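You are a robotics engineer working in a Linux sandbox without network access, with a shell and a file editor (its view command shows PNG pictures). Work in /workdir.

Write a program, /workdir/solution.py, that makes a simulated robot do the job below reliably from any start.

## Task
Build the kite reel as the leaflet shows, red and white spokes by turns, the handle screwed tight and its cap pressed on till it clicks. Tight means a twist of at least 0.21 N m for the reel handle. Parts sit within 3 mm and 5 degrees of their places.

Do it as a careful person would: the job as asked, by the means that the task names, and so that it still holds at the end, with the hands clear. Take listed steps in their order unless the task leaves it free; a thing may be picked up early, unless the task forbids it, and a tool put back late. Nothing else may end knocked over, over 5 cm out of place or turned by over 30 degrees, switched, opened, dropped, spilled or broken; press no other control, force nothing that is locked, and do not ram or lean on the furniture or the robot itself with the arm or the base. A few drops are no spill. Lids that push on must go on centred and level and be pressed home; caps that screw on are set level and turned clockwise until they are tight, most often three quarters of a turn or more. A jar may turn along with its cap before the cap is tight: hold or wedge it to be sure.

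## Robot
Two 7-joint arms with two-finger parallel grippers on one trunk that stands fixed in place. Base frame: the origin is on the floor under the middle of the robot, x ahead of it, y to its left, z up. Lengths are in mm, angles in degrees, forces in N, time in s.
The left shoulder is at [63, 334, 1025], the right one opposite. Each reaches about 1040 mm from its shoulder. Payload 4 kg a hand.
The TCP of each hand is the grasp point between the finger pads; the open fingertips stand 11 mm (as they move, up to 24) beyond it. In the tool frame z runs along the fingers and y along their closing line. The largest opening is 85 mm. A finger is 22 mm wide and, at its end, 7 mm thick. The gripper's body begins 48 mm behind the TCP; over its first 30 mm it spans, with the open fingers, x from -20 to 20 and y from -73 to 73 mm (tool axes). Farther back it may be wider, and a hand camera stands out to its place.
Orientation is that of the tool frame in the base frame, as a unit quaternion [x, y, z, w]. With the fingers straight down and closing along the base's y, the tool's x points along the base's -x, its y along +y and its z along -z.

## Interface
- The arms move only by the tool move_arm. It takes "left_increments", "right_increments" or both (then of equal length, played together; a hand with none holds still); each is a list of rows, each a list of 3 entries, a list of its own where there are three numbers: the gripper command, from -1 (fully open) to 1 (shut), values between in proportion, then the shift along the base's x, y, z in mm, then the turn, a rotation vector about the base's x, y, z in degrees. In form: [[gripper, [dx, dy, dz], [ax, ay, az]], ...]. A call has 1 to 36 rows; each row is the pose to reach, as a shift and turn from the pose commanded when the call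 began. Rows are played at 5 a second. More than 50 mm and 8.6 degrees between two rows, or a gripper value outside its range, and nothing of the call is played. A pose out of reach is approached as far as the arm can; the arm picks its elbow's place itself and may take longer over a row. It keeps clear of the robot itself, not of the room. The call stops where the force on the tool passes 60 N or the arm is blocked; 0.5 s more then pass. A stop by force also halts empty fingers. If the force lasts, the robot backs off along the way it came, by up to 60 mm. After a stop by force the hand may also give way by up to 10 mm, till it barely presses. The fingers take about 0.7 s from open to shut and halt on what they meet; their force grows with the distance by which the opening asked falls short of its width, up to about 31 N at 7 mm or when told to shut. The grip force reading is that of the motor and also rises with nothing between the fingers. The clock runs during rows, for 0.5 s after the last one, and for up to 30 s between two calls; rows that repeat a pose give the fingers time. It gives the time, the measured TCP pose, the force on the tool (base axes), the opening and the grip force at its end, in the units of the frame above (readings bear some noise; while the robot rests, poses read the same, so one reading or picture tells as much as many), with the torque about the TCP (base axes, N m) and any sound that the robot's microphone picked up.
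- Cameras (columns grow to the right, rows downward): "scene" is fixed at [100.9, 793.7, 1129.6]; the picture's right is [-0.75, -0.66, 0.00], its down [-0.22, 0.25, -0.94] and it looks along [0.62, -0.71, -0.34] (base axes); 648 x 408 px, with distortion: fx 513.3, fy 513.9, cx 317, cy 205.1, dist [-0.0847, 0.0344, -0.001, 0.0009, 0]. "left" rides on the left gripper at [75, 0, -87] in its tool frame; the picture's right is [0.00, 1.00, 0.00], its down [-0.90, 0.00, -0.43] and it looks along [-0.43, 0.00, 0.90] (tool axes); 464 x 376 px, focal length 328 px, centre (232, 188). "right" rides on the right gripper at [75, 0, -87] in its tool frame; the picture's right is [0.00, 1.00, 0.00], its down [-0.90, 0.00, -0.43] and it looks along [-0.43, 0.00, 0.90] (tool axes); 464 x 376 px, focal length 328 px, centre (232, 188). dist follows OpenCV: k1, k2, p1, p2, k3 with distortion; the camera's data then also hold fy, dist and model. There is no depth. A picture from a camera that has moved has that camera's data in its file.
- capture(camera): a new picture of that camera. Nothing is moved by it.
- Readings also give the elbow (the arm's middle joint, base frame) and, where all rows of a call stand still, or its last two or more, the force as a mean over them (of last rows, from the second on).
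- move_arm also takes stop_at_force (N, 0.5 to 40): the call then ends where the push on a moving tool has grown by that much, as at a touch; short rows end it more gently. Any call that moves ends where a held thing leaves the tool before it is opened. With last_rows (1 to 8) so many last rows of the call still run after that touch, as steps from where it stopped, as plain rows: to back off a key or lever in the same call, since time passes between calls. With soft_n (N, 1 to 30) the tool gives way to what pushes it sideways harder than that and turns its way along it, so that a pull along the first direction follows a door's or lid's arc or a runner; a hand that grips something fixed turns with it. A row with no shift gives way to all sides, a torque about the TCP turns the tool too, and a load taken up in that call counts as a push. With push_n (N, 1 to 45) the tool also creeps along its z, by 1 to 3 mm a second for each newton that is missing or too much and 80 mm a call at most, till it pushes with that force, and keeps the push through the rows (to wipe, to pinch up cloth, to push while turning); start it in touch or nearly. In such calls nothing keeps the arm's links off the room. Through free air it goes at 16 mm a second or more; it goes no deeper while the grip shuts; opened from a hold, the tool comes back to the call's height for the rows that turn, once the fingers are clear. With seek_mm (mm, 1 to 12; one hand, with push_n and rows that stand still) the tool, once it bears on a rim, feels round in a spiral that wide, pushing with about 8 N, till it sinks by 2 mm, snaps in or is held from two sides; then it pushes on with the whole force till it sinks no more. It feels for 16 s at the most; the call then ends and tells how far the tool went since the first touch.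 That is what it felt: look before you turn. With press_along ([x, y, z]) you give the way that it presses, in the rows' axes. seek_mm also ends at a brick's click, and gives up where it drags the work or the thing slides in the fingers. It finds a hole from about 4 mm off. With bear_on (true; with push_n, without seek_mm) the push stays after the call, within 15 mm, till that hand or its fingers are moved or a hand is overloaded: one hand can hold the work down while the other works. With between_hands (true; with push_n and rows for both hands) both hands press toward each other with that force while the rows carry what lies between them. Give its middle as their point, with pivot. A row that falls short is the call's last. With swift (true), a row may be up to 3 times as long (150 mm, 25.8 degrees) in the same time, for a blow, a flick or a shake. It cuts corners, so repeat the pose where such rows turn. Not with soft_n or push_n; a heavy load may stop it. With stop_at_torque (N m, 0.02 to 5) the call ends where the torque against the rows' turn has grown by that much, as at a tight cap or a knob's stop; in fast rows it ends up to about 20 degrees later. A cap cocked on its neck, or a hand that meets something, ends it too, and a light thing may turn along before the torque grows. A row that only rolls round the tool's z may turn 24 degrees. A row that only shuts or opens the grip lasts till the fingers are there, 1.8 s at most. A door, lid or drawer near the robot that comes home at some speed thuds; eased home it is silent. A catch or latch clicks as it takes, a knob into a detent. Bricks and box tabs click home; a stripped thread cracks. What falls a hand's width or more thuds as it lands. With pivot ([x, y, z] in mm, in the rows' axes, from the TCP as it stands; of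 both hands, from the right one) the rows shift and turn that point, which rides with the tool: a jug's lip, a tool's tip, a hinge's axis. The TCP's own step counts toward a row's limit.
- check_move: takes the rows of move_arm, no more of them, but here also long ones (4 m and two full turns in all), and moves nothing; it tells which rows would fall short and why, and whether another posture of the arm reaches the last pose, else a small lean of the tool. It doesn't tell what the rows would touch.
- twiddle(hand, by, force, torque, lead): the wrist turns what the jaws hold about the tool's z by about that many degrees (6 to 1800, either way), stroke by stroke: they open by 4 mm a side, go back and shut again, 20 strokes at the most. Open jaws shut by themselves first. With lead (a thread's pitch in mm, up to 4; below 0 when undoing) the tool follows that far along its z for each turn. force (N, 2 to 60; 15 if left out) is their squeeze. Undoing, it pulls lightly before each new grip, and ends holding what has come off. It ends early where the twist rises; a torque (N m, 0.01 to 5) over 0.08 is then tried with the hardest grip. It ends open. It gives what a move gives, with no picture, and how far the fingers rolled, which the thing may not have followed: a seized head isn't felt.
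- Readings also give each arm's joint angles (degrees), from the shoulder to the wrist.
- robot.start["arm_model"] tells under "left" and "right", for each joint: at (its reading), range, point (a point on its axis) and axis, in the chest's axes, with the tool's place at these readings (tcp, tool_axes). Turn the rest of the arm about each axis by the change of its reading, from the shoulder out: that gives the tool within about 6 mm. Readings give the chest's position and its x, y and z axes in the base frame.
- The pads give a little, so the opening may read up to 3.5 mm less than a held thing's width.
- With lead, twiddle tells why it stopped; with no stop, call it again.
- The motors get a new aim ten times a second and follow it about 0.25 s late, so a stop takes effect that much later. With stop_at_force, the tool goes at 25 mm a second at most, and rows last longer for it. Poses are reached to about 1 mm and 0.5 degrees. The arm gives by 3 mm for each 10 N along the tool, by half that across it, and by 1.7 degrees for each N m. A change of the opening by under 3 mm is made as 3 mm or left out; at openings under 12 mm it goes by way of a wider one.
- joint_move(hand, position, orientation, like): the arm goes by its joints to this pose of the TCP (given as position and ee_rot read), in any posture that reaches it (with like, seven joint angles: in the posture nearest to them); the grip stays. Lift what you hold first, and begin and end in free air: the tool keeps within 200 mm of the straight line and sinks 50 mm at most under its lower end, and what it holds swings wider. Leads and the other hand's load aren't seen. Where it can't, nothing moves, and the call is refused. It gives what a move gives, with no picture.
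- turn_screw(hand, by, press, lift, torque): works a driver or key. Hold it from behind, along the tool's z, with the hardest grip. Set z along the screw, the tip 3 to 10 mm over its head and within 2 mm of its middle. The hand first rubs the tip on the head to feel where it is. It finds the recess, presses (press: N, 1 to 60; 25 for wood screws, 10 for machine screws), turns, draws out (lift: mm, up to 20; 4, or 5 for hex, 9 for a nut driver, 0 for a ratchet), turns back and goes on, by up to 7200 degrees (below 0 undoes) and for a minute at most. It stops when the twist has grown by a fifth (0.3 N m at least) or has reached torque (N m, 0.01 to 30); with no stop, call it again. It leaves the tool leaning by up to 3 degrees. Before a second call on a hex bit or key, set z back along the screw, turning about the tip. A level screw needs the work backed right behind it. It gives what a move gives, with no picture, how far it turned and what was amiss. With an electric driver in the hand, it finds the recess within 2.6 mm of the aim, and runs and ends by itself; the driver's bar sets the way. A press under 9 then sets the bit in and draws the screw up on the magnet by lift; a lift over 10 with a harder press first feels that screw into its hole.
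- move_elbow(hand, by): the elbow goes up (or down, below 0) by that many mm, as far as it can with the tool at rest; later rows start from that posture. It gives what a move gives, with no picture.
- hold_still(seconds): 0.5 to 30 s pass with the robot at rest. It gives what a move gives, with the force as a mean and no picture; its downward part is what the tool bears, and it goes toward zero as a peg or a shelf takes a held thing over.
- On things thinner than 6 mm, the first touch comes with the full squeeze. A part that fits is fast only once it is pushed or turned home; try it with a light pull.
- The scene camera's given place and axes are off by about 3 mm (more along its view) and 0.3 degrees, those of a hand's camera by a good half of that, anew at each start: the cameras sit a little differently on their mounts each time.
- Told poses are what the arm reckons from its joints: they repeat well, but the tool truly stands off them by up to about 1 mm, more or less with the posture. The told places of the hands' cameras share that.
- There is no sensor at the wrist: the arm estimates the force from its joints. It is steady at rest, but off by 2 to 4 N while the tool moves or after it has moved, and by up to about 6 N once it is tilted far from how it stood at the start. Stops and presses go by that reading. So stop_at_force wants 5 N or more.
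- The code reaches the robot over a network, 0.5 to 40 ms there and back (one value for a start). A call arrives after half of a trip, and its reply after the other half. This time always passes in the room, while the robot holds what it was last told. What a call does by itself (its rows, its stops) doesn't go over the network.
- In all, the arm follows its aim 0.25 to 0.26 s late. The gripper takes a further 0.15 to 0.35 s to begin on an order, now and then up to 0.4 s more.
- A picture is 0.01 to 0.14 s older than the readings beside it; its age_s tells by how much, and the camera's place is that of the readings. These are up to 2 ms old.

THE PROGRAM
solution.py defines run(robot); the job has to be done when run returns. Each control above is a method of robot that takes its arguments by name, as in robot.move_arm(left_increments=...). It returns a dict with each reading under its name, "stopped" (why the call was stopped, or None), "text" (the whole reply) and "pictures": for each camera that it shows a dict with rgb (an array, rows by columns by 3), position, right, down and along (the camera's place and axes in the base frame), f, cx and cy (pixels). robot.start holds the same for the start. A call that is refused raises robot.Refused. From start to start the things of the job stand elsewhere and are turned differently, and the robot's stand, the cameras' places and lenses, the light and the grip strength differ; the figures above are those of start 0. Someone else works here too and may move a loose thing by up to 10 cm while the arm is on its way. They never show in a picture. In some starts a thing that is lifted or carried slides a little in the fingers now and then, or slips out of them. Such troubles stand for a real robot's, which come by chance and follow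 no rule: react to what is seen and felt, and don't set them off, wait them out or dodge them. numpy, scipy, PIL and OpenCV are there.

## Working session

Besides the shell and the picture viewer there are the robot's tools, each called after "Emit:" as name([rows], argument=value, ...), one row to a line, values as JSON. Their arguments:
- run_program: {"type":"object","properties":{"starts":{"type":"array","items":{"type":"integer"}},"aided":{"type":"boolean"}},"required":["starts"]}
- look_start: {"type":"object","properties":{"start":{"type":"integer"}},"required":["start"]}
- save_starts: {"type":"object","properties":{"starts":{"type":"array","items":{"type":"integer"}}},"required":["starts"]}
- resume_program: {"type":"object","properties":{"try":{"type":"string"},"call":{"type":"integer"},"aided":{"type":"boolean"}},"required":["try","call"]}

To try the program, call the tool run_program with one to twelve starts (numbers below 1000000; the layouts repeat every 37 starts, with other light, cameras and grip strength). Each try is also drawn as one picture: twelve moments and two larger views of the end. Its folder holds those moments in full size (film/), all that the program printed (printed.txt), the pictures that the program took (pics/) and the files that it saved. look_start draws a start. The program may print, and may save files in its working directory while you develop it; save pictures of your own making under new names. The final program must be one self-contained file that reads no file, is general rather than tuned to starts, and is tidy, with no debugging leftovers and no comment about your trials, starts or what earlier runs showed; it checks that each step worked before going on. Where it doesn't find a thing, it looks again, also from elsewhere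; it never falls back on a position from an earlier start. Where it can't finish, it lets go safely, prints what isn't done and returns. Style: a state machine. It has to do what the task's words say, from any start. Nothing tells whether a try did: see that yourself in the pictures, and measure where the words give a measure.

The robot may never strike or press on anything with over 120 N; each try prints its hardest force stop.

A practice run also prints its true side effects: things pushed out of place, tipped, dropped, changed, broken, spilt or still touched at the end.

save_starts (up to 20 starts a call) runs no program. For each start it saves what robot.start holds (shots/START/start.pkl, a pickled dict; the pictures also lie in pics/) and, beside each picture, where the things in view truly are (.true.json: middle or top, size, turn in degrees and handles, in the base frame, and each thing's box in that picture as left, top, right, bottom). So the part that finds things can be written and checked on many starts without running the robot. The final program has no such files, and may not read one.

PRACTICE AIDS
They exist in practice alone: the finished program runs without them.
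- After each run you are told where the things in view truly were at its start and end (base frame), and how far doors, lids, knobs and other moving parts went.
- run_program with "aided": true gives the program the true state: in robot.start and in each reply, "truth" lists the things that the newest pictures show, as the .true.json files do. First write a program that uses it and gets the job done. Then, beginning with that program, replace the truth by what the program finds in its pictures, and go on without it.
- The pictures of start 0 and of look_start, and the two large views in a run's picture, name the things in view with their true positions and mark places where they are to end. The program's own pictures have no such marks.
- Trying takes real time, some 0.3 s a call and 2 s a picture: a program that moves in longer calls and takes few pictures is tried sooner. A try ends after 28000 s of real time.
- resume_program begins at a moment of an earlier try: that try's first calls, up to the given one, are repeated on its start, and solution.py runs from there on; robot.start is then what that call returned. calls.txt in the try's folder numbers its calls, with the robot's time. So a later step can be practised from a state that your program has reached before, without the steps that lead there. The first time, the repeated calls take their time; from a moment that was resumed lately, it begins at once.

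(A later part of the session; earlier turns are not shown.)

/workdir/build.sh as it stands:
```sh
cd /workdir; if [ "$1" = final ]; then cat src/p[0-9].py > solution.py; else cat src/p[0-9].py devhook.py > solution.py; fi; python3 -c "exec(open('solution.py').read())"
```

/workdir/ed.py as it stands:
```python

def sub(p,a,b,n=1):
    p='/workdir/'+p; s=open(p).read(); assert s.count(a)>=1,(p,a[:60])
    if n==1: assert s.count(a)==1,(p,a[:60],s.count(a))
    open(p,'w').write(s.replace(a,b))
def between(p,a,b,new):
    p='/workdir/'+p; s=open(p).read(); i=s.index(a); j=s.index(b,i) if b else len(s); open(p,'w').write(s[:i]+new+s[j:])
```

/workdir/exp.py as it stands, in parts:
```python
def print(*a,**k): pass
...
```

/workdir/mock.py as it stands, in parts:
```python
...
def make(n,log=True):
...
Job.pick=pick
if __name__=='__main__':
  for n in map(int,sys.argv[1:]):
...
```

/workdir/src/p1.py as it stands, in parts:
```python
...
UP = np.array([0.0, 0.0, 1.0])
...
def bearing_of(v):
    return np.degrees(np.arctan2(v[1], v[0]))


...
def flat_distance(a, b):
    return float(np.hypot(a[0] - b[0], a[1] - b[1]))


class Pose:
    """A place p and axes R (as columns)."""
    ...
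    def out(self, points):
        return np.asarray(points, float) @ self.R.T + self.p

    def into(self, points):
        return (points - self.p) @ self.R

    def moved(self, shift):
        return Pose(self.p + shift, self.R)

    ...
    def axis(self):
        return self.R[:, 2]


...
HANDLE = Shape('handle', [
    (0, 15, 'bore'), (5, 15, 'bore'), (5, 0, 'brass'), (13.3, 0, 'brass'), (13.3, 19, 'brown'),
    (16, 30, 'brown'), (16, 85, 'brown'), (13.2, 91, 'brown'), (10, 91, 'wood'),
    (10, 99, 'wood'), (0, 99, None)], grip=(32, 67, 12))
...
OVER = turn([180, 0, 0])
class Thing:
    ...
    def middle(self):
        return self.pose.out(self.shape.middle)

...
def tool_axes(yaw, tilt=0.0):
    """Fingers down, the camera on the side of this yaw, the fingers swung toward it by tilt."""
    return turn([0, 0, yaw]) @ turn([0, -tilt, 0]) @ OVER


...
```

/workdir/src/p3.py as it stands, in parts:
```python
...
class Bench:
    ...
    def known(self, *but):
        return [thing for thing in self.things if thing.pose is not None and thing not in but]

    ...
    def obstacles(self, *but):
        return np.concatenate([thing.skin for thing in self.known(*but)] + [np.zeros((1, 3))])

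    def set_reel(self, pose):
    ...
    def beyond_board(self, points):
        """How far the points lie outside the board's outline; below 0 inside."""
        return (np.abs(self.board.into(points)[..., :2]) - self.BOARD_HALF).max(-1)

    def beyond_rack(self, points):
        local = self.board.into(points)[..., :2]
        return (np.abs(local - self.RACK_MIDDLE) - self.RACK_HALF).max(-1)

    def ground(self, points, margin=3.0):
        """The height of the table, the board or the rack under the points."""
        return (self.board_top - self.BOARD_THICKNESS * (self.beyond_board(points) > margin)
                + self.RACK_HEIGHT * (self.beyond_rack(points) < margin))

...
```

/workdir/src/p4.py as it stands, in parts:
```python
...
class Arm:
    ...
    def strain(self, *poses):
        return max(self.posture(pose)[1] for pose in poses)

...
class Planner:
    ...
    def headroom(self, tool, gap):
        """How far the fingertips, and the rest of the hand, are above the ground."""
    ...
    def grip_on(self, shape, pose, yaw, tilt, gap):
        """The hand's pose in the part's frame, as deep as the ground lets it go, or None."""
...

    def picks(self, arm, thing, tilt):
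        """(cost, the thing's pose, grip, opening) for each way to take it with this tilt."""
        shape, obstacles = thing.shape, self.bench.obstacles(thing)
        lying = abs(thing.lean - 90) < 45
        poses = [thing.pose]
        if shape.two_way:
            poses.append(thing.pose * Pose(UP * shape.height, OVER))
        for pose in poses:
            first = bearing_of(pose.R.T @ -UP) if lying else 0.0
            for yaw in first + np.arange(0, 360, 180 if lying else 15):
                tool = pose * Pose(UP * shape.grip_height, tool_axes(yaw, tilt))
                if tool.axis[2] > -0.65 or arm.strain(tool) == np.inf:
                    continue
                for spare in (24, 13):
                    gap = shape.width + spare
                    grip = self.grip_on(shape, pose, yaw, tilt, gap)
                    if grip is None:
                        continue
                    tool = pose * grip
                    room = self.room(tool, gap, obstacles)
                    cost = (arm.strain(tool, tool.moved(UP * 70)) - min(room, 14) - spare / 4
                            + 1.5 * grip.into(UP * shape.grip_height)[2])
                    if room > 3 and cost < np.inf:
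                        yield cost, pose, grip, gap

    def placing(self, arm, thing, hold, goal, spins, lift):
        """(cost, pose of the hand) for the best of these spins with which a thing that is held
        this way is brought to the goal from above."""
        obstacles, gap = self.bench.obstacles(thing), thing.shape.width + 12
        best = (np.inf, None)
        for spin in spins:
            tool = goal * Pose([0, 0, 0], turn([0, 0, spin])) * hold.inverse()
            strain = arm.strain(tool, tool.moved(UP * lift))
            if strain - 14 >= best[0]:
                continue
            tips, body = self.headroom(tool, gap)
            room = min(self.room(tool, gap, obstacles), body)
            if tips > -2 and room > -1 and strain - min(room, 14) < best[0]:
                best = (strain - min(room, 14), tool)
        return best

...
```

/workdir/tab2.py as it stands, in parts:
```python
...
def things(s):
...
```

```bash
cd /workdir && cat > t.py <<'E'
import sys; sys.argv=sys.argv[:1]
exec(open('/workdir/mock.py').read().replace("__name__=='__main__'","False"))
for n in range(37):
    m,j,b=make(n)
    print(n,' '.join('%s %s%s d%.0f e%.0f|'%(t.shape.name.split()[-1][:4],t.middle[:2].round().astype(int).tolist(),'' if t.lean<1 or t.shape is HANDLE else ' L%.0f'%t.lean,min(flat_distance(t.middle,a.shoulder) for a in (j.left,j.right)),b.beyond_board(t.middle)) for t in [b.things[i] for i in (0,1,8,9,10,11,12)]))
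E
python3 t.py | tr -d ' ' | sed 's/|/ /g'
```

```text
0axle[633,148]d600e-115 disc[623,-40]d634e-105 bear[532,353]d469e-14 cap[548,-234]d496e-30 hand[581,-283]d521e-27 hub[524,453]d476e-6 coll[568,435]d515e-50 
1axle[638,118]d618e-120 disc[703,-100]d683e-153 bear[615,415]d561e-95 cap[626,-301]d565e-11 hand[695,-271]d637e-41 hub[529,249]d477e-10 coll[551,363]d492e-31 
2axle[638,119]d614e-119 disc[639,-86]d627e-115 bear[547,388]d487e-35 cap[560,-271]d501e-31 hand[669,-317]d606e7 hub[524,256]d468e-9 coll[560,432]d507e-50 
3axle[638,120]d616e-120 disc[743,-116]d716e-115 bear[534,337]d473e-16 cap[624,-288]d565e-22 hand[721,-268]d663e-42 hub[521,255]d467e-3 coll[582,382]d523e-64 
4axle[647,115]d626e-120 disc[725,-108]d699e-145 bear[555,344]d494e-30 cap[575,-220]d524e-44 hand[617,-276]d556e-39 hub[744,340]d683e-121 coll[574,430]d521e-50 
5axle[645,113]d622e-121 disc[613,-88]d602e-86 bear[530,389]d470e-10 cap[620,-328]L23d556e11 hand[750,-261]d690e-54 hub[726,386]d665e-134 coll[606,427]d551e-86 
6axle[696,121]d669e-159 disc[590,-98]d577e-79 bear[612,385]d552e-91 cap[526,-305]d463e-2 hand[643,-264]d584e-46 hub[550,214]d503e-33 coll[617,433]d564e-95 
7axle[638,120]d617e-120 disc[578,-105]d563e-60 bear[592,337]d532e-74 cap[588,-243]d532e-67 hand[638,-251]d581e-59 hub[597,244]d544e-79 coll[575,400]d519e-57 
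8axle[638,120]d616e-120 disc[633,-85]d623e-115 bear[583,392]d525e-65 cap[523,-227]d473e-5 hand[704,-306]d642e-4 hub[731,453]d680e-97 coll[530,413]d476e-12 
9axle[630,116]d614e-121 disc[568,-97]d558e-60 bear[531,351]d475e-20 cap[585,-313]d522e-1 hand[691,-263]d632e-51 hub[590,591]L90d593e45 coll[583,422]d534e-72 
10axle[632,109]d614e-121 disc[697,-127]d667e-157 bear[590,383]d531e-82 cap[508,-299]L24d447e8 hand[618,-282]d558e-38 hub[578,290]d519e-69 coll[558,423]d505e-50 
11axle[639,114]d618e-120 disc[698,-263]d639e-54 bear[601,343]d540e-75 cap[549,-259]d492e-42 hand[565,-371]d503e58 hub[568,243]d515e-45 coll[561,402]d504e-33 
12axle[638,70]d633e-120 disc[663,-115]d639e-145 bear[537,367]d475e-19 cap[610,-275]d550e-85 hand[681,-310]d618e-50 hub[721,422]d664e-78 coll[604,381]d543e-86 
13axle[633,112]d612e-119 disc[604,-97]d590e-91 bear[605,379]d544e-89 cap[515,-303]d453e-3 hand[611,-255]d553e-63 hub[548,325]d485e-33 coll[557,399]d499e-41 
14axle[629,117]d608e-120 disc[694,-112]d669e-154 bear[601,377]d541e-90 cap[621,-311]d558e-2 hand[684,-263]d625e-50 hub[746,567]d722e20 coll[538,345]d476e-28 
15axle[683,228]d630e-152 disc[619,5]d647e-85 bear[593,448]d543e-64 cap[594,-141]d566e-59 hand[751,-12]d760e-123 hub[695,664]d713e21 coll[588,493]d549e-60 
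16axle[638,170]d600e-120 disc[596,-84]d588e-78 bear[605,424]d551e-87 cap[603,-226]d550e-34 hand[658,-327]d594e67 hub[525,318]d464e-7 coll[589,470]d545e-71 
17axle[638,120]d615e-120 disc[633,-85]d622e-115 bear[543,388]d484e-25 cap[608,-289]d546e-21 hand[671,-250]d613e-60 hub[719,411]d661e-139 coll[610,389]d551e-92 
18axle[638,70]d638e-120 disc[684,-124]d658e-166 bear[550,346]d493e-32 cap[532,-260]d477e-14 hand[582,-372]d522e12 hub[579,260]d527e-61 coll[617,335]d560e-99 
19axle[644,121]d620e-120 disc[737,-111]d710e-127 bear[574,361]d513e-50 cap[608,-282]d547e-27 hand[724,-292]d662e-17 hub[507,61]d523e17 coll[594,414]d538e-70 
20axle[638,130]d612e-126 disc[748,-121]d717e-108 bear[558,350]d497e-50 cap[584,-143]d555e-68 hand[676,-314]d613e-4 hub[514,150]d489e-3 coll[557,425]d504e-50 
21axle[643,163]d605e-120 disc[635,-42]d642e-115 bear[566,413]d509e-41 cap[543,-193]d500e-24 hand[598,-253]d541e-14 hub[732,489]d687e-102 coll[554,467]d509e-28 
22axle[707,136]d674e-151 disc[624,-78]d617e-106 bear[549,350]d486e-31 cap[538,-269]d479e-20 hand[658,-249]d601e-61 hub[579,65]d582e-61 coll[528,397]d469e-10 
23axle[651,222]d602e-133 disc[673,3]d696e-155 bear[532,463]d489e-14 cap[553,-158]d520e-35 hand[631,-226]d578e16 hub[611,541]d588e-93 coll[568,535]d546e-50 
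24axle[636,63]d634e-119 disc[631,-142]d599e-114 bear[532,311]d470e-15 cap[538,-332]d475e-21 hand[737,-308]d674e-59 hub[564,204]d518e-47 coll[609,351]d546e-92 
25axle[698,175]d655e-161 disc[594,-47]d603e-77 bear[546,453]d497e-26 cap[612,-243]d556e-26 hand[728,-230]d672e-39 hub[747,558]d720e-32 coll[595,448]d544e-75 
26axle[638,70]d629e-120 disc[591,-168]d556e-73 bear[561,298]d498e-43 cap[570,-357]d510e-3 hand[649,-304]d589e-56 hub[742,379]d680e-116 coll[538,357]d475e-20 
27axle[636,114]d614e-120 disc[634,-91]d620e-115 bear[571,349]d508e-59 cap[587,-249]d531e-65 hand[605,-309]d542e-8 hub[574,238]d520e-60 coll[565,405]d507e-54 
28axle[673,83]d665e-145 disc[680,-136]d649e-153 bear[599,295]d544e-70 cap[559,-316]d497e-32 hand[715,-364]d654e-8 hub[541,148]d519e-12 coll[580,374]d525e-50 
29axle[638,120]d615e-120 disc[633,-85]d621e-115 bear[609,385]d549e-91 cap[527,-275]d467e-9 hand[650,-351]d587e41 hub[722,341]d660e-136 coll[551,379]d491e-33 
30axle[736,129]d705e-122 disc[712,-98]d690e-146 bear[600,340]d538e-82 cap[519,-247]d464e-1 hand[606,-294]d544e-16 hub[724,433]d669e-117 coll[531,410]d475e-13 
31axle[637,122]d612e-120 disc[571,-105]d560e-61 bear[605,363]d543e-80 cap[527,-288]d469e-17 hand[635,-273]d578e-36 hub[526,320]d463e-3 coll[558,430]d504e-31 
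32axle[638,120]d615e-120 disc[633,-85]d621e-115 bear[542,357]d480e-24 cap[553,-306]d490e-4 hand[624,-231]d570e-79 hub[738,293]d677e-120 coll[594,405]d536e-76 
33axle[702,109]d684e-153 disc[683,-131]d652e-166 bear[595,423]d547e-82 cap[546,-286]d485e-28 hand[661,-269]d601e-49 hub[706,306]d651e-147 coll[547,413]d498e-34 
34axle[638,120]d614e-120 disc[709,-82]d693e-149 bear[581,364]d519e-63 cap[534,-251]d478e-16 hand[617,-244]d561e-66 hub[531,333]d468e-13 coll[547,432]d494e-29 
35axle[699,144]d664e-159 disc[623,-104]d607e-105 bear[567,337]d504e-49 cap[575,-271]d517e-39 hand[689,-443]d636e133 hub[692,318]d630e-166 coll[608,432]d554e-90 
36axle[638,120]d614e-120 disc[685,-129]d657e-167 bear[553,336]d490e-35 cap[613,-279]d554e-31 hand[682,-278]d623e-32 hub[531,281]d471e-13 coll[598,380]d537e-80 
```

```bash
cd /workdir && python3 - <<'E'
from ed import *
p='src/p4.py'
between(p,'    def picks(self','    def placing(self','''    def picks(self, arm, thing, tilt):
        """(cost, the thing's pose, grip, opening) for each way to take it with this tilt."""
        shape, obstacles = thing.shape, self.bench.obstacles(thing)
        lying = abs(thing.lean - 90) < 45
        poses = [thing.pose]
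        if shape.two_way:
            poses.append(thing.pose * Pose(UP * shape.height, OVER))
        for pose in poses:
            first = bearing_of(pose.R.T @ (-UP if lying else self.bench.board.R[:, 0]))
            for yaw, spare in itertools.product(first + np.arange(0, 360, 180 if lying else 15),
                                                (24, 13)):
                gap = shape.width + spare
                tool = pose * Pose(UP * shape.grip_height, tool_axes(yaw, tilt))
                if tool.axis[2] > -0.65 or arm.strain(tool) == np.inf:
                    continue
                middle = self.grip_on(shape, pose, yaw, tilt, gap)
                for shift in () if middle is None else (0, 4, -4):
                    grip = middle * Pose([shift, 0, 0])
                    tool = pose * grip
                    room = self.room(tool, gap, obstacles)
                    cost = (arm.strain(tool, tool.moved(UP * 70)) - min(room, 14) - spare / 4
                            + 1.5 * grip.into(UP * shape.grip_height)[2] + 0.6 * abs(shift))
                    if room > 3 and cost < np.inf and self.headroom(tool, gap)[0] > 0.8:
                        yield cost, pose, grip, gap
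                    if room > 8:
                        break

''')
p='src/p3.py'
sub(p,"""        return np.concatenate([thing.skin for thing in self.known(*but)] + [np.zeros((1, 3))])
""","""        \"\"\"Points on all known parts but these, and on the rack's edge.\"\"\"
        return np.concatenate([thing.skin for thing in self.known(*but)] + [self.rack_edge])

    @property
    def rack_edge(self):
        along = np.linspace(-1, 1, 60)
        outline = [(side, step) for side in (-1, 1) for step in along]
        outline += [(step, side) for side in (-1, 1) for step in along[::6]]
        points = self.board.out(np.pad(self.RACK_MIDDLE + self.RACK_HALF * outline, ((0, 0), (0, 1))))
        return points * [1, 1, 0] + UP * (self.board_top + self.RACK_HEIGHT - 1)
""")
sub(p,"""    def ground(self, points, margin=3.0):""","""    def ground(self, points):""")
sub(p,"""(self.beyond_board(points) > margin)
                + self.RACK_HEIGHT * (self.beyond_rack(points) < margin))""","""(self.beyond_board(points) > 3)
                + self.RACK_HEIGHT * (self.beyond_rack(points) < 0))""")
E
sh build.sh; python3 mock.py 18 | cut -c1-200
```

```text
the kite reel is built
18 t=414 cpu=20 [638.  70. 744.] l:disc(12) r:handle(27) l:cap(12)
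```

Emit:
run_program(starts=[37,39,43,46], aided=true)

```text
start 37: the program ran to its end; ended at 468 s after 279 calls; force stops 0; side effects: reel handle is still touched; picture: runs/023_start37/film.png
truly, at the start (base frame, mm): reel disc with axle middle [633.0, 148.0, 813.0], turned 1.0 degrees; reel hub middle [524.0, 453.0, 776.0], turned 42.0 degrees; drilled reel disc middle [623.0, -40.0, 757.0], turned -88.0 degrees; ball bearing middle [532.0, 353.0, 748.0], turned 68.0 degrees; brass collar middle [568.0, 435.0, 750.0], turned -90.0 degrees; red spoke middle [653.0, 495.0, 787.0], turned -90.0 degrees; white spoke middle [653.0, 447.0, 787.0], turned -90.0 degrees; red spoke middle [653.0, 303.0, 787.0], turned -90.0 degrees; white spoke middle [653.0, 399.0, 787.0], turned -90.0 degrees; red spoke middle [653.0, 351.0, 787.0], turned -90.0 degrees; white spoke middle [653.0, 255.0, 787.0], turned -90.0 degrees; reel handle middle [581.0, -284.0, 760.0], turned 90.0 degrees; handle cap middle [548.0, -234.0, 752.0], turned -179.0 degrees; reel parts board middle [688.0, 120.0, 745.0], turned -90.0 degrees
truly, at the end (base frame, mm): reel disc with axle middle [633.0, 145.0, 813.0], turned 2.0 degrees; reel hub middle [633.0, 144.0, 791.0], turned 16.0 degrees; drilled reel disc middle [633.0, 144.0, 837.0], turned -58.0 degrees; ball bearing middle [633.0, 144.0, 851.0], turned 55.0 degrees; brass collar middle [633.0, 144.0, 862.0], turned -118.0 degrees; red spoke middle [604.0, 90.0, 791.0], turned -119.0 degrees; white spoke middle [666.0, 91.0, 791.0], turned -133.0 degrees; red spoke middle [695.0, 146.0, 791.0], turned -58.0 degrees; white spoke middle [571.0, 143.0, 791.0], turned -149.0 degrees; red spoke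 middle [601.0, 198.0, 791.0], turned -148.0 degrees; white spoke middle [662.0, 199.0, 791.0], turned -59.0 degrees; reel handle middle [425.0, -505.0, 1018.0], turned -132.0 degrees; handle cap middle [548.0, -234.0, 752.0], turned -179.0 degrees
ollar #226 t=371 real=859
   #233 pick left brass collar at [567.4 434.8 770. ] tilt 0 J7 -35 gap 21.7 hold [ 1.   0.  25.6] err[0.4 0.  0.3] lean 0.1/0
   #235 measure_hold x [ 0.9 -0.  -1.3  0.  -4.7  0. ] judge 0.23 -> 0.25 hold [ 1.   0.  25.6] err[ 0.8  0.2 -0.2] lean 0.0/0
   #235 follow_reel True 0.89 [633.2 144.5 744.4] 1.7 err[ 0.2 -0.5 -0.1] lean 0.0/0 spin -0.3
   #239 insert depth -0.3 F [ 1.3 -0.8  1.7]
   #242 follow_reel True 0.91 [633.1 143.7 744.3] 1.6 err[ 0.1 -1.3 -0.2] lean 0.0/0 spin -0.4
   #242 seat_miss brass collar 0.52 [0.4 0.2 1.8]
== handle set on #242 t=399 real=932
   #249 study handle err[ 0.5 -0.   0. ] lean 90.0/91
   #257 pick right handle at [ 573.2 -302.7  771.8] tilt 15 J7 50 gap 30.8 hold [-65.3   0.   29.6] err[0.3 1.1 0.9] lean 90.0/90
handle set on: the right arm did not get to [540. -33. 831.] 
== handle set on #261 t=432 real=1000
   #270 spot handle lost
handle set on: the handle was not where it had been seen
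== handle set on #270 t=450 real=1037
handle set on: the left arm did not get to [ 437. -404.  892.] 
== handle set on #271 t=454 real=1045
handle set on: the left arm did not get to [ 437. -404.  892.] 
== handle set on #272 t=455 real=1048
handle set on: the left arm did not get to [ 437. -404.  892.] 
== handle set on #273 t=456 real=1050
handle set on: the left arm did not get to [ 437. -404.  892.] 
== handle set on #274 t=457 real=1053
handle set on: the left arm did not get to [ 437. -404.  892.] 
== handle set on #275 t=458 real=1056
handle set on: the left arm did not get to [ 437. -404.  892.] 
== handle set on #276 t=459 real=1058
handle set on: the left arm did not get to [ 437. -404.  892.] 
not done: handle set on, handle run down, handle tight, cap set on, cap pressed home, last look
Traceback (most recent call last):
  File "solution.py", line 1886, in run
    try: j.run()
         ~~~~~^^
  File "solution.py", line 1188, in run
    self.finish()
    ~~~~~~~~~~~^^
  File "solution.py", line 1208, in finish
    step(arm)
    ~~~~^^^^^
  File "solution.py", line 1481, in set_aside
    for _, goal in self.free_goals(thing, attitude):
                   ~~~~~~~~~~~~~~~^^^^^^^^^^^^^^^^^
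  File "solution.py", line 1492, in free_goals
    near = thing.middle if near is None else near
           ^^^^^^^^^^^^
  File "solution.py", line 232, in middle
    return self.pose.out(self.shape.middle)
           ^^^^^^^^^^^^^
AttributeError: 'NoneType' object has no attribute 'out'

end #279 t=468 real=1077

start 39: the program ran to its end; ended at 770 s after 456 calls; force stops 0; side effects: none; picture: runs/023_start39/film.png
truly, at the start (base frame, mm): reel disc with axle middle [638.0, 119.0, 813.0], turned -88.0 degrees; reel hub middle [524.0, 256.0, 776.0], turned 62.0 degrees; drilled reel disc middle [639.0, -86.0, 757.0], turned -71.0 degrees; ball bearing middle [547.0, 388.0, 748.0], turned 101.0 degrees; brass collar middle [560.0, 432.0, 750.0], turned -88.0 degrees; red spoke middle [644.0, 494.0, 787.0], turned -88.0 degrees; white spoke middle [645.0, 446.0, 787.0], turned -88.0 degrees; red spoke middle [649.0, 303.0, 787.0], turned -88.0 degrees; white spoke middle [646.0, 398.0, 787.0], turned -88.0 degrees; red spoke middle [647.0, 350.0, 787.0], turned -88.0 degrees; white spoke middle [650.0, 255.0, 787.0], turned -88.0 degrees; reel handle middle [669.0, -317.0, 759.0], turned -86.0 degrees; handle cap middle [560.0, -271.0, 752.0], turned -158.0 degrees
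truly, at the end (base frame, mm): reel disc with axle middle [629.0, 110.0, 813.0], turned -119.0 degrees; reel hub middle [628.0, 110.0, 791.0], turned 23.0 degrees; drilled reel disc middle [629.0, 110.0, 837.0], turned -59.0 degrees; ball bearing middle [628.0, 110.0, 851.0], turned 22.0 degrees; brass collar middle [629.0, 110.0, 862.0], turned -150.0 degrees; red spoke middle [567.0, 109.0, 791.0], turned -178.0 degrees; white spoke middle [599.0, 56.0, 791.0], turned 30.0 degrees; red spoke middle [661.0, 57.0, 791.0], turned -102.0 degrees; white spoke middle [597.0, 163.0, 791.0], turned -177.0 degrees; red spoke middle [659.0, 165.0, 791.0], turned -117.0 degrees; white spoke middle [691.0, 111.0, 791.0], turned -117.0 degrees; reel handle middle [629.0, 110.0, 917.0], turned 133.0 degrees; handle cap middle [560.0, -271.0, 752.0], turned -158.0 degrees
 [632.3 110.5 744. ] -40.4 err[ 0.3 -0.5 -0.6] lean 0.0/0 spin -0.4
   #362 seat_miss handle 0.34 [-0.5  0.4 -1.1]
   #362 handle_height 3.3 -4.4 [(-100.0, [632.0, 111.0, 813.0]), (119.0, [632.0, 111.0, 920.0])]
   #369 follow_reel True 0.95 [632.3 109.9 744.1] -41.3 err[ 0.3 -1.1 -0.4] lean 0.0/0 spin -0.3
   #369 seat_miss handle 0.36 [-0.5  0.5 -1.2]
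   #369 handle_height 2.1 -0.9 [(-101.0, [632.0, 111.0, 813.0]), (-151.0, [632.0, 111.0, 919.0])]
   #375 follow_reel True 0.95 [631.1 108.6 744.4] -44.8 err[ 0.1 -1.4 -0.2] lean 0.0/0 spin 0.2
   #375 seat_miss handle 0.35 [-0.5  0.4 -1.1]
   #375 handle_height 1.1 -3.5 [(-105.0, [631.0, 110.0, 813.0]), (-60.0, [631.0, 110.0, 918.0])]
   #381 follow_reel True 0.95 [627.6 108.7 745.2] -49.3 err[-0.4 -0.3  0.4] lean 0.0/0 spin -0.3
   #381 seat_miss handle 0.29 [-1.2 -0.4 -0.1]
handle run down: the handle is not to be seen on the axle
== handle run down #381 t=637 real=1516
   #387 follow_reel True 0.95 [626.6 108.7 748. ] -59.3 err[-1.4 -1.3  2.8] lean 0.0/0 spin -0.3
   #387 seat_miss handle 0.36 [-0.1  0.  -0.6]
   #387 handle_height 0.5 -10.1 [(-119.0, [628.0, 110.0, 813.0]), (141.0, [628.0, 110.0, 917.0])]
== handle tight #387 t=650 real=1551
      #393 right hand would fall short: row 13, 14, 15, 16, 17 (row 13: joint 7 at its end (1 is at the shoulder); short by 6.0 mm and 81.0 degrees; another posture of the arm reaches the last pose)
      #395 joint_move
handle tight: the right hand found nothing to hold down
== handle tight #399 t=677 real=1604
   #407 roll -0.01
   #408 roll 0.33
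   #409 roll 0.34
   #410 roll 0.27
   #412 follow_reel True 0.82 [631.8 112.6 754.6] -59.4 err[2.8 2.6 8. ] lean 0.0/0 spin -0.4
   #412 seat_miss handle 0.00 [0. 0. 0.]
handle tight: the handle is not to be seen on the axle
handle tight: the right arm did not get to [561.  57. 879.] 
== handle tight #414 t=697 real=1706
handle tight: the right hand found nothing to hold down
== handle tight #421 t=708 real=1721
handle tight: the right hand found nothing to hold down
== handle tight #427 t=718 real=1738
handle tight: the right hand found nothing to hold down
== handle tight #433 t=728 real=1754
handle tight: the right hand found nothing to hold down
== handle tight #439 t=737 real=1770
handle tight: the right hand found nothing to hold down
== handle tight #445 t=746 real=1787
handle tight: the right hand found nothing to hold down
not done: handle tight, cap set on, cap pressed home, last look
end #456 t=770 real=1850

start 43: the program ran to its end; ended at 718 s after 413 calls; force stops 0; side effects: none; picture: runs/023_start43/film.png
truly, at the start (base frame, mm): reel disc with axle middle [696.0, 121.0, 813.0], turned -91.0 degrees; reel hub middle [550.0, 214.0, 776.0], turned 20.0 degrees; drilled reel disc middle [590.0, -98.0, 757.0], turned 1.0 degrees; ball bearing middle [612.0, 385.0, 748.0], turned 81.0 degrees; brass collar middle [617.0, 433.0, 750.0], turned -171.0 degrees; red spoke middle [658.0, 495.0, 787.0], turned -91.0 degrees; white spoke middle [657.0, 447.0, 787.0], turned -91.0 degrees; red spoke middle [654.0, 303.0, 787.0], turned -91.0 degrees; white spoke middle [656.0, 399.0, 787.0], turned -91.0 degrees; red spoke middle [655.0, 351.0, 787.0], turned -91.0 degrees; white spoke middle [653.0, 255.0, 787.0], turned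 -91.0 degrees; reel handle middle [643.0, -264.0, 760.0], turned -17.0 degrees; handle cap middle [526.0, -305.0, 752.0], turned -158.0 degrees; reel parts board middle [685.0, 119.0, 745.0], turned -91.0 degrees
truly, at the end (base frame, mm): reel disc with axle middle [620.0, 119.0, 813.0], turned 161.0 degrees; reel hub middle [619.0, 119.0, 791.0], turned -90.0 degrees; drilled reel disc middle [619.0, 120.0, 837.0], turned -80.0 degrees; ball bearing middle [620.0, 120.0, 851.0], turned -44.0 degrees; brass collar middle [620.0, 120.0, 862.0], turned 57.0 degrees; red spoke middle [561.0, 140.0, 791.0], turned 70.0 degrees; white spoke middle [573.0, 79.0, 791.0], turned 130.0 degrees; red spoke middle [631.0, 59.0, 791.0], turned -171.0 degrees; white spoke middle [608.0, 181.0, 791.0], turned 99.0 degrees; red spoke middle [667.0, 160.0, 791.0], turned 99.0 degrees; white spoke middle [678.0, 99.0, 791.0], turned 114.0 degrees; reel handle middle [620.0, 119.0, 917.0], turned 123.0 degrees; handle cap middle [526.0, -305.0, 752.0], turned -158.0 degrees
2 118.9 736.9] 1.3 err[-2.8 -0.1 -5.4] lean 0.0/0 spin -18.7
   #384 follow_reel False 0.13 [630.7 121.4 736.9] 1.3 err[ 9.7  2.4 -5.4] lean 0.0/0 spin -18.7
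   #384 follow_reel False 0.04 [633.2  98.9 736.9] 1.3 err[ 12.2 -20.1  -5.4] lean 0.0/0 spin -18.7
handle run down: the reel is not to be seen
== handle run down #384 t=649 real=1591
   #391 follow_reel False 0.16 [620.7 118.9 736.9] 1.3 err[ 1.7  0.9 -5.4] lean 0.0/0 spin 8.3
   #391 follow_reel False 0.16 [618.2 118.9 736.9] 1.3 err[-0.8  0.9 -5.4] lean 0.0/0 spin 8.3
   #391 follow_reel False 0.11 [630.7 121.4 736.9] 1.3 err[11.7  3.4 -5.4] lean 0.0/0 spin 8.3
   #391 follow_reel False 0.04 [598.2 116.4 736.9] 1.3 err[-20.8  -1.6  -5.4] lean 0.0/0 spin 8.3
handle run down: the reel is not to be seen
== handle run down #391 t=664 real=1634
   #398 follow_reel False 0.14 [620.7 118.9 736.9] 1.3 err[-1.3 -0.1 -5.4] lean 0.0/0 spin -24.7
   #398 follow_reel False 0.14 [620.7 118.9 736.9] 1.3 err[-1.3 -0.1 -5.4] lean 0.0/0 spin -24.7
   #398 follow_reel False 0.14 [630.7 121.4 736.9] 1.3 err[ 8.7  2.4 -5.4] lean 0.0/0 spin -24.7
   #398 follow_reel False 0.06 [625.7  98.9 736.9] 1.3 err[  3.7 -20.1  -5.4] lean 0.0/0 spin -24.7
handle run down: the reel is not to be seen
== handle run down #398 t=679 real=1678
   #404 follow_reel False 0.14 [620.7 118.9 736.9] 1.3 err[ 0.7 -0.1 -5.4] lean 0.0/0 spin -0.7
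   #404 follow_reel False 0.14 [620.7 118.9 736.9] 1.3 err[ 0.7 -0.1 -5.4] lean 0.0/0 spin -0.7
   #404 follow_reel False 0.09 [630.7 123.9 736.9] 1.3 err[10.7  4.9 -5.4] lean 0.0/0 spin -0.7
   #404 follow_reel False 0.05 [625.7  96.4 736.9] 1.3 err[  5.7 -22.6  -5.4] lean 0.0/0 spin -0.7
handle run down: the reel is not to be seen
== handle run down #404 t=693 real=1711
   #409 follow_reel False 0.15 [620.7 118.9 736.9] 1.3 err[ 0.7 -0.1 -5.4] lean 0.0/0 spin 20.3
   #409 follow_reel False 0.17 [618.2 121.4 736.9] 1.3 err[-1.8  2.4 -5.4] lean 0.0/0 spin 20.3
   #409 follow_reel False 0.06 [633.2 121.4 736.9] 1.3 err[13.2  2.4 -5.4] lean 0.0/0 spin 20.3
   #409 follow_reel False 0.04 [643.2  81.4 736.9] 1.3 err[ 23.2 -37.6  -5.4] lean 0.0/0 spin 20.3
handle run down: the reel is not to be seen
not done: handle run down, handle tight, cap set on, cap pressed home, last look
      #410 left hand would fall short: row 15 (row 15: joint 6, 7 at its end (1 is at the shoulder); short by 9.0 mm and 145.0 degrees; another posture of the arm reaches the last pose)
      #412 joint_move
end #413 t=718 real=1768

start 46: the program ran to its end; ended at 659 s after 386 calls; force stops 0; side effects: none; picture: runs/023_start46/film.png
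truly, at the start (base frame, mm): reel disc with axle middle [630.0, 116.0, 813.0], turned -90.0 degrees; reel hub middle [590.0, 591.0, 750.0], turned 91.0 degrees; drilled reel disc middle [568.0, -98.0, 757.0], turned 87.0 degrees; ball bearing middle [531.0, 351.0, 748.0], turned -41.0 degrees; brass collar middle [583.0, 422.0, 750.0], turned -25.0 degrees; red spoke middle [647.0, 491.0, 787.0], turned -90.0 degrees; white spoke middle [647.0, 443.0, 787.0], turned -90.0 degrees; red spoke middle [646.0, 299.0, 787.0], turned -90.0 degrees; white spoke middle [646.0, 395.0, 787.0], turned -90.0 degrees; red spoke middle [646.0, 347.0, 787.0], turned -90.0 degrees; white spoke middle [645.0, 251.0, 787.0], turned -90.0 degrees; reel handle middle [691.0, -263.0, 760.0], turned -155.0 degrees; handle cap middle [585.0, -313.0, 752.0], turned 81.0 degrees; reel parts board middle [680.0, 116.0, 745.0], turned -90.0 degrees
truly, at the end (base frame, mm): reel disc with axle middle [631.0, 117.0, 813.0], turned 178.0 degrees; reel hub middle [631.0, 117.0, 791.0], turned -97.0 degrees; drilled reel disc middle [631.0, 118.0, 837.0], turned -3.0 degrees; ball bearing middle [631.0, 117.0, 851.0], turned -149.0 degrees; brass collar middle [632.0, 117.0, 862.0], turned -157.0 degrees; red spoke middle [602.0, 172.0, 791.0], turned 117.0 degrees; white spoke middle [570.0, 120.0, 791.0], turned 117.0 degrees; red spoke middle [598.0, 65.0, 791.0], turned -153.0 degrees; white spoke middle [665.0, 170.0, 791.0], turned 118.0 degrees; red spoke middle [693.0, 115.0, 791.0], turned 87.0 degrees; white spoke middle [660.0, 62.0, 791.0], turned 177.0 degrees; reel handle middle [631.0, 117.0, 917.0], turned 32.0 degrees; handle cap middle [585.0, -313.0, 752.0], turned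 81.0 degrees
.2] lean 0.0/0 spin -0.6
   #322 seat_miss handle 0.27 [ 0.4 -0.1 -0.7]
handle run down: the handle is not to be seen on the axle
== handle run down #322 t=527 real=1182
   #327 follow_reel True 0.90 [628.5 116.7 744.1] -31.8 err[-0.5  0.7 -0.4] lean 0.0/0 spin -0.8
   #327 seat_miss handle 0.26 [ 0.3 -0.2 -1.9]
handle run down: the handle is not to be seen on the axle
== handle run down #327 t=540 real=1221
   #336 follow_reel True 0.90 [628.3 117.  744.1] -31.9 err[-0.7  1.  -0.4] lean 0.0/0 spin 0.1
   #336 seat_miss handle 0.24 [ 0.2 -0.1 -2.9]
handle run down: the handle is not to be seen on the axle
== handle run down #336 t=556 real=1265
   #344 follow_reel True 0.90 [628.4 116.9 743.8] -32.0 err[-0.6  0.9 -0.6] lean 0.0/0 spin -0.0
   #344 seat_miss handle 0.29 [ 0.3 -0.2 -4.2]
handle run down: the handle is not to be seen on the axle
== handle run down #344 t=572 real=1311
   #349 follow_reel True 0.88 [627.9 116.9 744. ] -32.1 err[-0.1  0.9 -0.4] lean 0.0/0 spin -0.1
   #349 seat_miss handle 0.27 [ 0.1 -0.3 -5.6]
handle run down: the handle is not to be seen on the axle
== handle run down #349 t=584 real=1355
   #357 follow_reel True 0.89 [629.  117.5 743.6] -24.0 err[ 0.   0.5 -0.4] lean 0.0/0 spin -1.0
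   #357 seat_miss handle 0.16 [ 0.6 -0.4  1.4]
handle run down: the handle is not to be seen on the axle
== handle run down #357 t=599 real=1401
   #363 follow_reel True 0.89 [630.4 118.7 742.8] -20.1 err[-0.6  0.7 -0.4] lean 0.0/0 spin -1.1
   #363 seat_miss handle 0.14 [ 0.6 -0.1 -0.3]
handle run down: the handle is not to be seen on the axle
== handle run down #363 t=613 real=1448
   #369 follow_reel True 0.90 [628.7 118.4 740.7] -15.6 err[-1.3  0.4  0.3] lean 0.0/0 spin -1.6
   #369 seat_miss handle 0.03 [ 0.   0.3 -0.2]
handle run down: the handle is not to be seen on the axle
== handle run down #369 t=628 real=1495
   #374 follow_reel True 0.60 [633.1 118.6 732.5] -17.4 err[3.1 0.6 0.9] lean 0.0/0 spin -3.4
   #383 follow_reel False 0.33 [633.1 118.6 732.5] -17.4 err[2.1 1.6 0.9] lean 0.0/0 spin -15.4
   #383 follow_reel False 0.32 [630.6 118.6 732.5] -17.4 err[-0.4  1.6  0.9] lean 0.0/0 spin -15.4
   #383 follow_reel False 0.32 [628.1 118.6 732.5] -17.4 err[-2.9  1.6  0.9] lean 0.0/0 spin -15.4
   #383 follow_reel False 0.06 [653.1 121.1 732.5] -17.4 err[22.1  4.1  0.9] lean 0.0/0 spin -15.4
handle run down: the reel is not to be seen
not done: handle run down, handle tight, cap set on, cap pressed home, last look
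end #386 t=660 real=1557
```

```bash
cd /workdir; grep -v "follow_reel True 0.[6-9]" runs/023_start46/printed.txt | cut -c1-175 | head -90
```

```text
== survey #0 t=0 real=0
   #30 calibrate ('right', [-0.52, -1.03, -4.03, -0.14, -0.03, -0.01, 0.22, 1.14, -0.0, 0.0, -0.0, -0.33], 'err[ 0.2  0.1 -0.3] lean 0.0/0 spin 0.7')
   #43 calibrate ('left', [1.23, -1.6, 1.75, -0.11, -0.07, -0.02, 0.59, -0.77, 0.0, -0.01, 0.02, -0.43], 'err[-0.5  0.4 -0.5] lean 0.0/0 spin -0.4')
== disc with axle #43 t=99 real=193
== hub #43 t=99 real=193
   #50 study hub err[0.6 0.2 0.6] lean 90.0/90
   #58 pick left hub at [589.6 617.1 765.8] tilt 15 J7 -71 gap 29.6 hold [-51.9   0.   29.4] err[-0.6  1.1  0.6] lean 90.0/90
   #61 measure_hold x [ 1.6 -0.3  0.   0.1  0.9  0.5] judge 0.20 -> 0.79 hold [-49.9  -0.8  30.3] err[-0.9  0.2  2.5] lean 1.1/0
   #65 put_down [540.9 510.1 802.4] [556.3 510.7 744. ]
   #70 study hub err[0.9 0.5 0.6] lean 0.0/0
   #77 pick left hub at [557.8 510.7 814.2] tilt 0 J7 -30 gap 31.5 hold [-0.5 -0.  69.9] err[1.5 0.8 1. ] lean 0.3/0
   #80 measure_hold x [-0.3 -0.5  0.2 -0.3 -0.1  0. ] judge 0.60 -> 0.71 hold [-0.5 -0.  69.9] err[1.2 0.1 0.6] lean 0.3/1
   #88 insert depth 8.8 F [ 0.1 -2.  -1.8]
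   #91 seat_miss hub 0.84 [0.9 0.1 1.4]
== red spoke 1 #91 t=172 real=342
   #97 pick left red spoke at [645.7 298.8 820.3] tilt 0 J7 9 gap 17.3 hold [-0.1  0.  77.1] err[-0.2 -0.  -1.5] lean 0.4/0
   #99 measure_hold x [-1.1 -0.6  1.5 -0.7  0.7  0. ] judge 0.41 -> 0.53 hold [-0.1  0.  77.1] err[ 0.4  0.1 -1.7] lean 0.3/1
   #107 insert depth -1.6 F [-0.5 -1.4  4.3]
   #110 seat_miss red spoke 0.66 [-0.  -0.1  0.3]
== red spoke 2 #110 t=200 real=412
   #118 pick left red spoke at [646.2 347.2 820.8] tilt 0 J7 -68 gap 17.3 hold [-0.7  0.  78. ] err[ 0.1  0.1 -1.9] lean 0.2/0
   #121 measure_hold x [-1.6 -0.7  1.7  0.4  0.9  0. ] judge 0.28 -> 0.57 hold [-0.7  0.  78. ] err[-0.4 -0.2 -1.9] lean 0.2/1
   #128 insert depth -1.4 F [ 1.1 -2.3  0.3]
   #131 seat_miss red spoke 0.74 [-0.2  0.1 -0.1]
== red spoke 3 #131 t=229 real=487
   #139 pick left red spoke at [647.1 491.3 820.6] tilt 0 J7 -52 gap 17.3 hold [-0.6  0.  77.4] err[-0.2 -0.1 -1.6] lean 0.2/0
   #143 measure_hold x [ 0.1 -0.6  0.7  0.1  0.5  0. ] judge 0.30 -> 0.49 hold [ 0.1 -0.7 78.1] err[ 0.5  0.5 -1.6] lean 0.6/0
   #147 insert depth -2.0 F [ 0.3 -0.8  7.3]
   #150 seat_miss red spoke 0.74 [-0.2 -0.3 -0.8]
== white spoke 1 #150 t=259 real=559
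   #157 pick left white spoke at [646.6 251.  820.5] tilt 0 J7 -22 gap 17.3 hold [-0.9  0.  76.8] err[ 0.9  0.1 -1.1] lean 0.2/0
   #159 measure_hold x [ 2.9 -0.2 -3.2  0.1 -1.1  0. ] judge 0.29 -> 0.35 hold [-0.9  0.  76.8] err[ 1.1 -0.1 -0.8] lean 0.3/0
   #164 insert depth -0.6 F [ 1.1 -1.7  2. ]
   #167 seat_miss white spoke 0.81 [ 0.  -0.2  1.7]
== white spoke 2 #167 t=282 real=617
   #171 follow white spoke 0.43 err[ 0.5  0.6 -0.9] lean 0.0/0
   #175 pick left white spoke at [646.4 394.9 821. ] tilt 0 J7 -63 gap 17.3 hold [ 0.2  0.  77.6] err[-0.3  0.1 -1.3] lean 0.1/0
   #178 measure_hold x [-0.6 -0.   1.   0.1  0.2  0. ] judge 0.30 -> 0.31 hold [ 0.2  0.  77.6] err[ 0.3  0.3 -0.5] lean 0.1/1
   #186 insert depth -0.4 F [ 0.7 -3.3  2.8]
   #189 seat_miss white spoke 0.62 [ 0.1  0.  -0.4]
== white spoke 3 #189 t=311 real=685
   #192 follow white spoke 0.47 err[ 0.6  0.1 -0.7] lean 0.0/0
   #196 pick left white spoke at [647.7 443.5 821. ] tilt 0 J7 -30 gap 17.3 hold [-0.4  0.  77.4] err[ 0.1  0.2 -1.1] lean 0.2/0
   #200 measure_hold x [ 2.3 -0.2 -2.9  0.1 -0.8 -0. ] judge 0.36 -> 0.45 hold [-0.4  0.  77.4] err[ 0.2 -0.5 -1.3] lean 0.3/0
   #208 insert depth -1.7 F [ 2.8 -2.5 -1.8]
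   #211 seat_miss white spoke 0.70 [ 0.3 -0.1 -1. ]
== drilled disc #211 t=343 real=761
   #218 pick left drilled disc at [569.1 -97.7 780.6] tilt 0 J7 -31 gap 43.5 hold [ 0.3  0.  36.3] err[ 0.2 -0.7  0.1] lean 0.2/0 spin 1.1
   #220 measure_hold x [-0.2 -0.2 -0.6 -0.   0.1  0.3] judge 0.60 -> 0.76 hold [ 0.3  0.  36.3] err[ 0.8 -0.2 -0. ] lean 0.3/0 spin 0.5
   #226 insert depth -0.4 F [ 1.9 -1.2 -0.4]
   #229 seat_miss drilled disc 0.93 [ 0. -0. -0.]
== ball bearing #229 t=372 real=835
   #241 pick left ball bearing at [532.  350.9 768.9] tilt 0 J7 -39 gap 30.0 hold [-0.4 -0.  24.6] err[ 0.6  0.  -0.2] lean 0.3/0
   #243 measure_hold x [ 0.6 -0.3 -0.8 -0.1  1.8  0. ] judge 0.73 -> 0.74 hold [-0.4 -0.  24.6] err[ 0.4  0.2 -0.1] lean 0.1/0
   #247 insert depth 1.6 F [-0.5 -2.6  2.3]
   #250 seat_miss ball bearing 0.93 [ 0.6 -0.1  0.9]
== brass collar #250 t=405 real=910
   #257 pick left brass collar at [584.  422.5 770. ] tilt 0 J7 -38 gap 20.3 hold [-0.1  0.  26. ] err[0.9 0.6 0. ] lean 0.4/0
   #259 measure_hold x [-1.2 -0.5  0.4 -0.1  1.7  0. ] judge 0.19 -> 0.25 hold [-0.1  0.  26. ] err[ 1.  -0.  -0.3] lean 0.1/0
   #263 insert depth -0.7 F [-0.7 -2.   0.1]
   #266 seat_miss brass collar 0.51 [-0.1  0.1 -0.6]
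== handle set on #266 t=432 real=973
   #273 spot handle err[-0.5 -1.1  0. ] lean 90.0/90
   #273 study handle err[-0.5 -1.1  0. ] lean 90.0/90
   #276 follow handle 0.49 err[-0.8 -1.3 -0. ] lean 90.0/90
   #279 follow handle 0.39 err[-1.1 -1.3 -0. ] lean 90.0/90
   #280 pick right handle at [ 693.1 -236.9  771.8] tilt 15 J7 -41 gap 31.5 hold [-65.   -0.   29.6] err[-1.  -1.4 -0. ] lean 90.0/90
   #283 measure_hold x [-0.5 -0.3 -0.5 -0.   0.9 -0.4] judge 0.38 -> 0.47 hold [-65.   -0.   29.6] err[-0.   0.1 -1.2] lean 0.2/0
   #287 put_down [530.7 -47.6 812.7] [540.7 -41.2 744. ]
   #293 study handle err[ 0.6 -0.5  0.5] lean 0.0/0
   #303 follow handle 0.50 err[ 0.5  0.9 -0.8] lean 0.3/0
   #304 pick left handle at [542.5 -41.3 822.7] tilt 0 J7 -20 gap 31.2 hold [-0.8  0.  80. ] err[-0.1  0.3 -1.8] lean 0.2/1
   #306 measure_hold x [-3.6  0.1  3.6  0.   4.4 -0. ] judge 0.27 -> 0.27 hold [ 0.8  0.1 83.5] err[-2.1  1.1 -5.3] lean 4.4/1
   #309 insert depth -2.3 F [ 0.2 -2.  -1.2]
   #312 seat_miss handle 0.50 [ 0.4  0.4 -2.4]
== handle run down #312 t=510 real=1127
   #322 seat_miss handle 0.27 [ 0.4 -0.1 -0.7]
handle run down: the handle is not to be seen on the axle
== handle run down #322 t=527 real=1182
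   #327 seat_miss handle 0.26 [ 0.3 -0.2 -1.9]
handle run down: the handle is not to be seen on the axle
== handle run down #327 t=540 real=1221
   #336 seat_miss handle 0.24 [ 0.2 -0.1 -2.9]
handle run down: the handle is not to be seen on the axle
== handle run down #336 t=556 real=1265
   #344 seat_miss handle 0.29 [ 0.3 -0.2 -4.2]
handle run down: the handle is not to be seen on the axle
== handle run down #344 t=572 real=1311
   #349 seat_miss handle 0.27 [ 0.1 -0.3 -5.6]
handle run down: the handle is not to be seen on the axle
```

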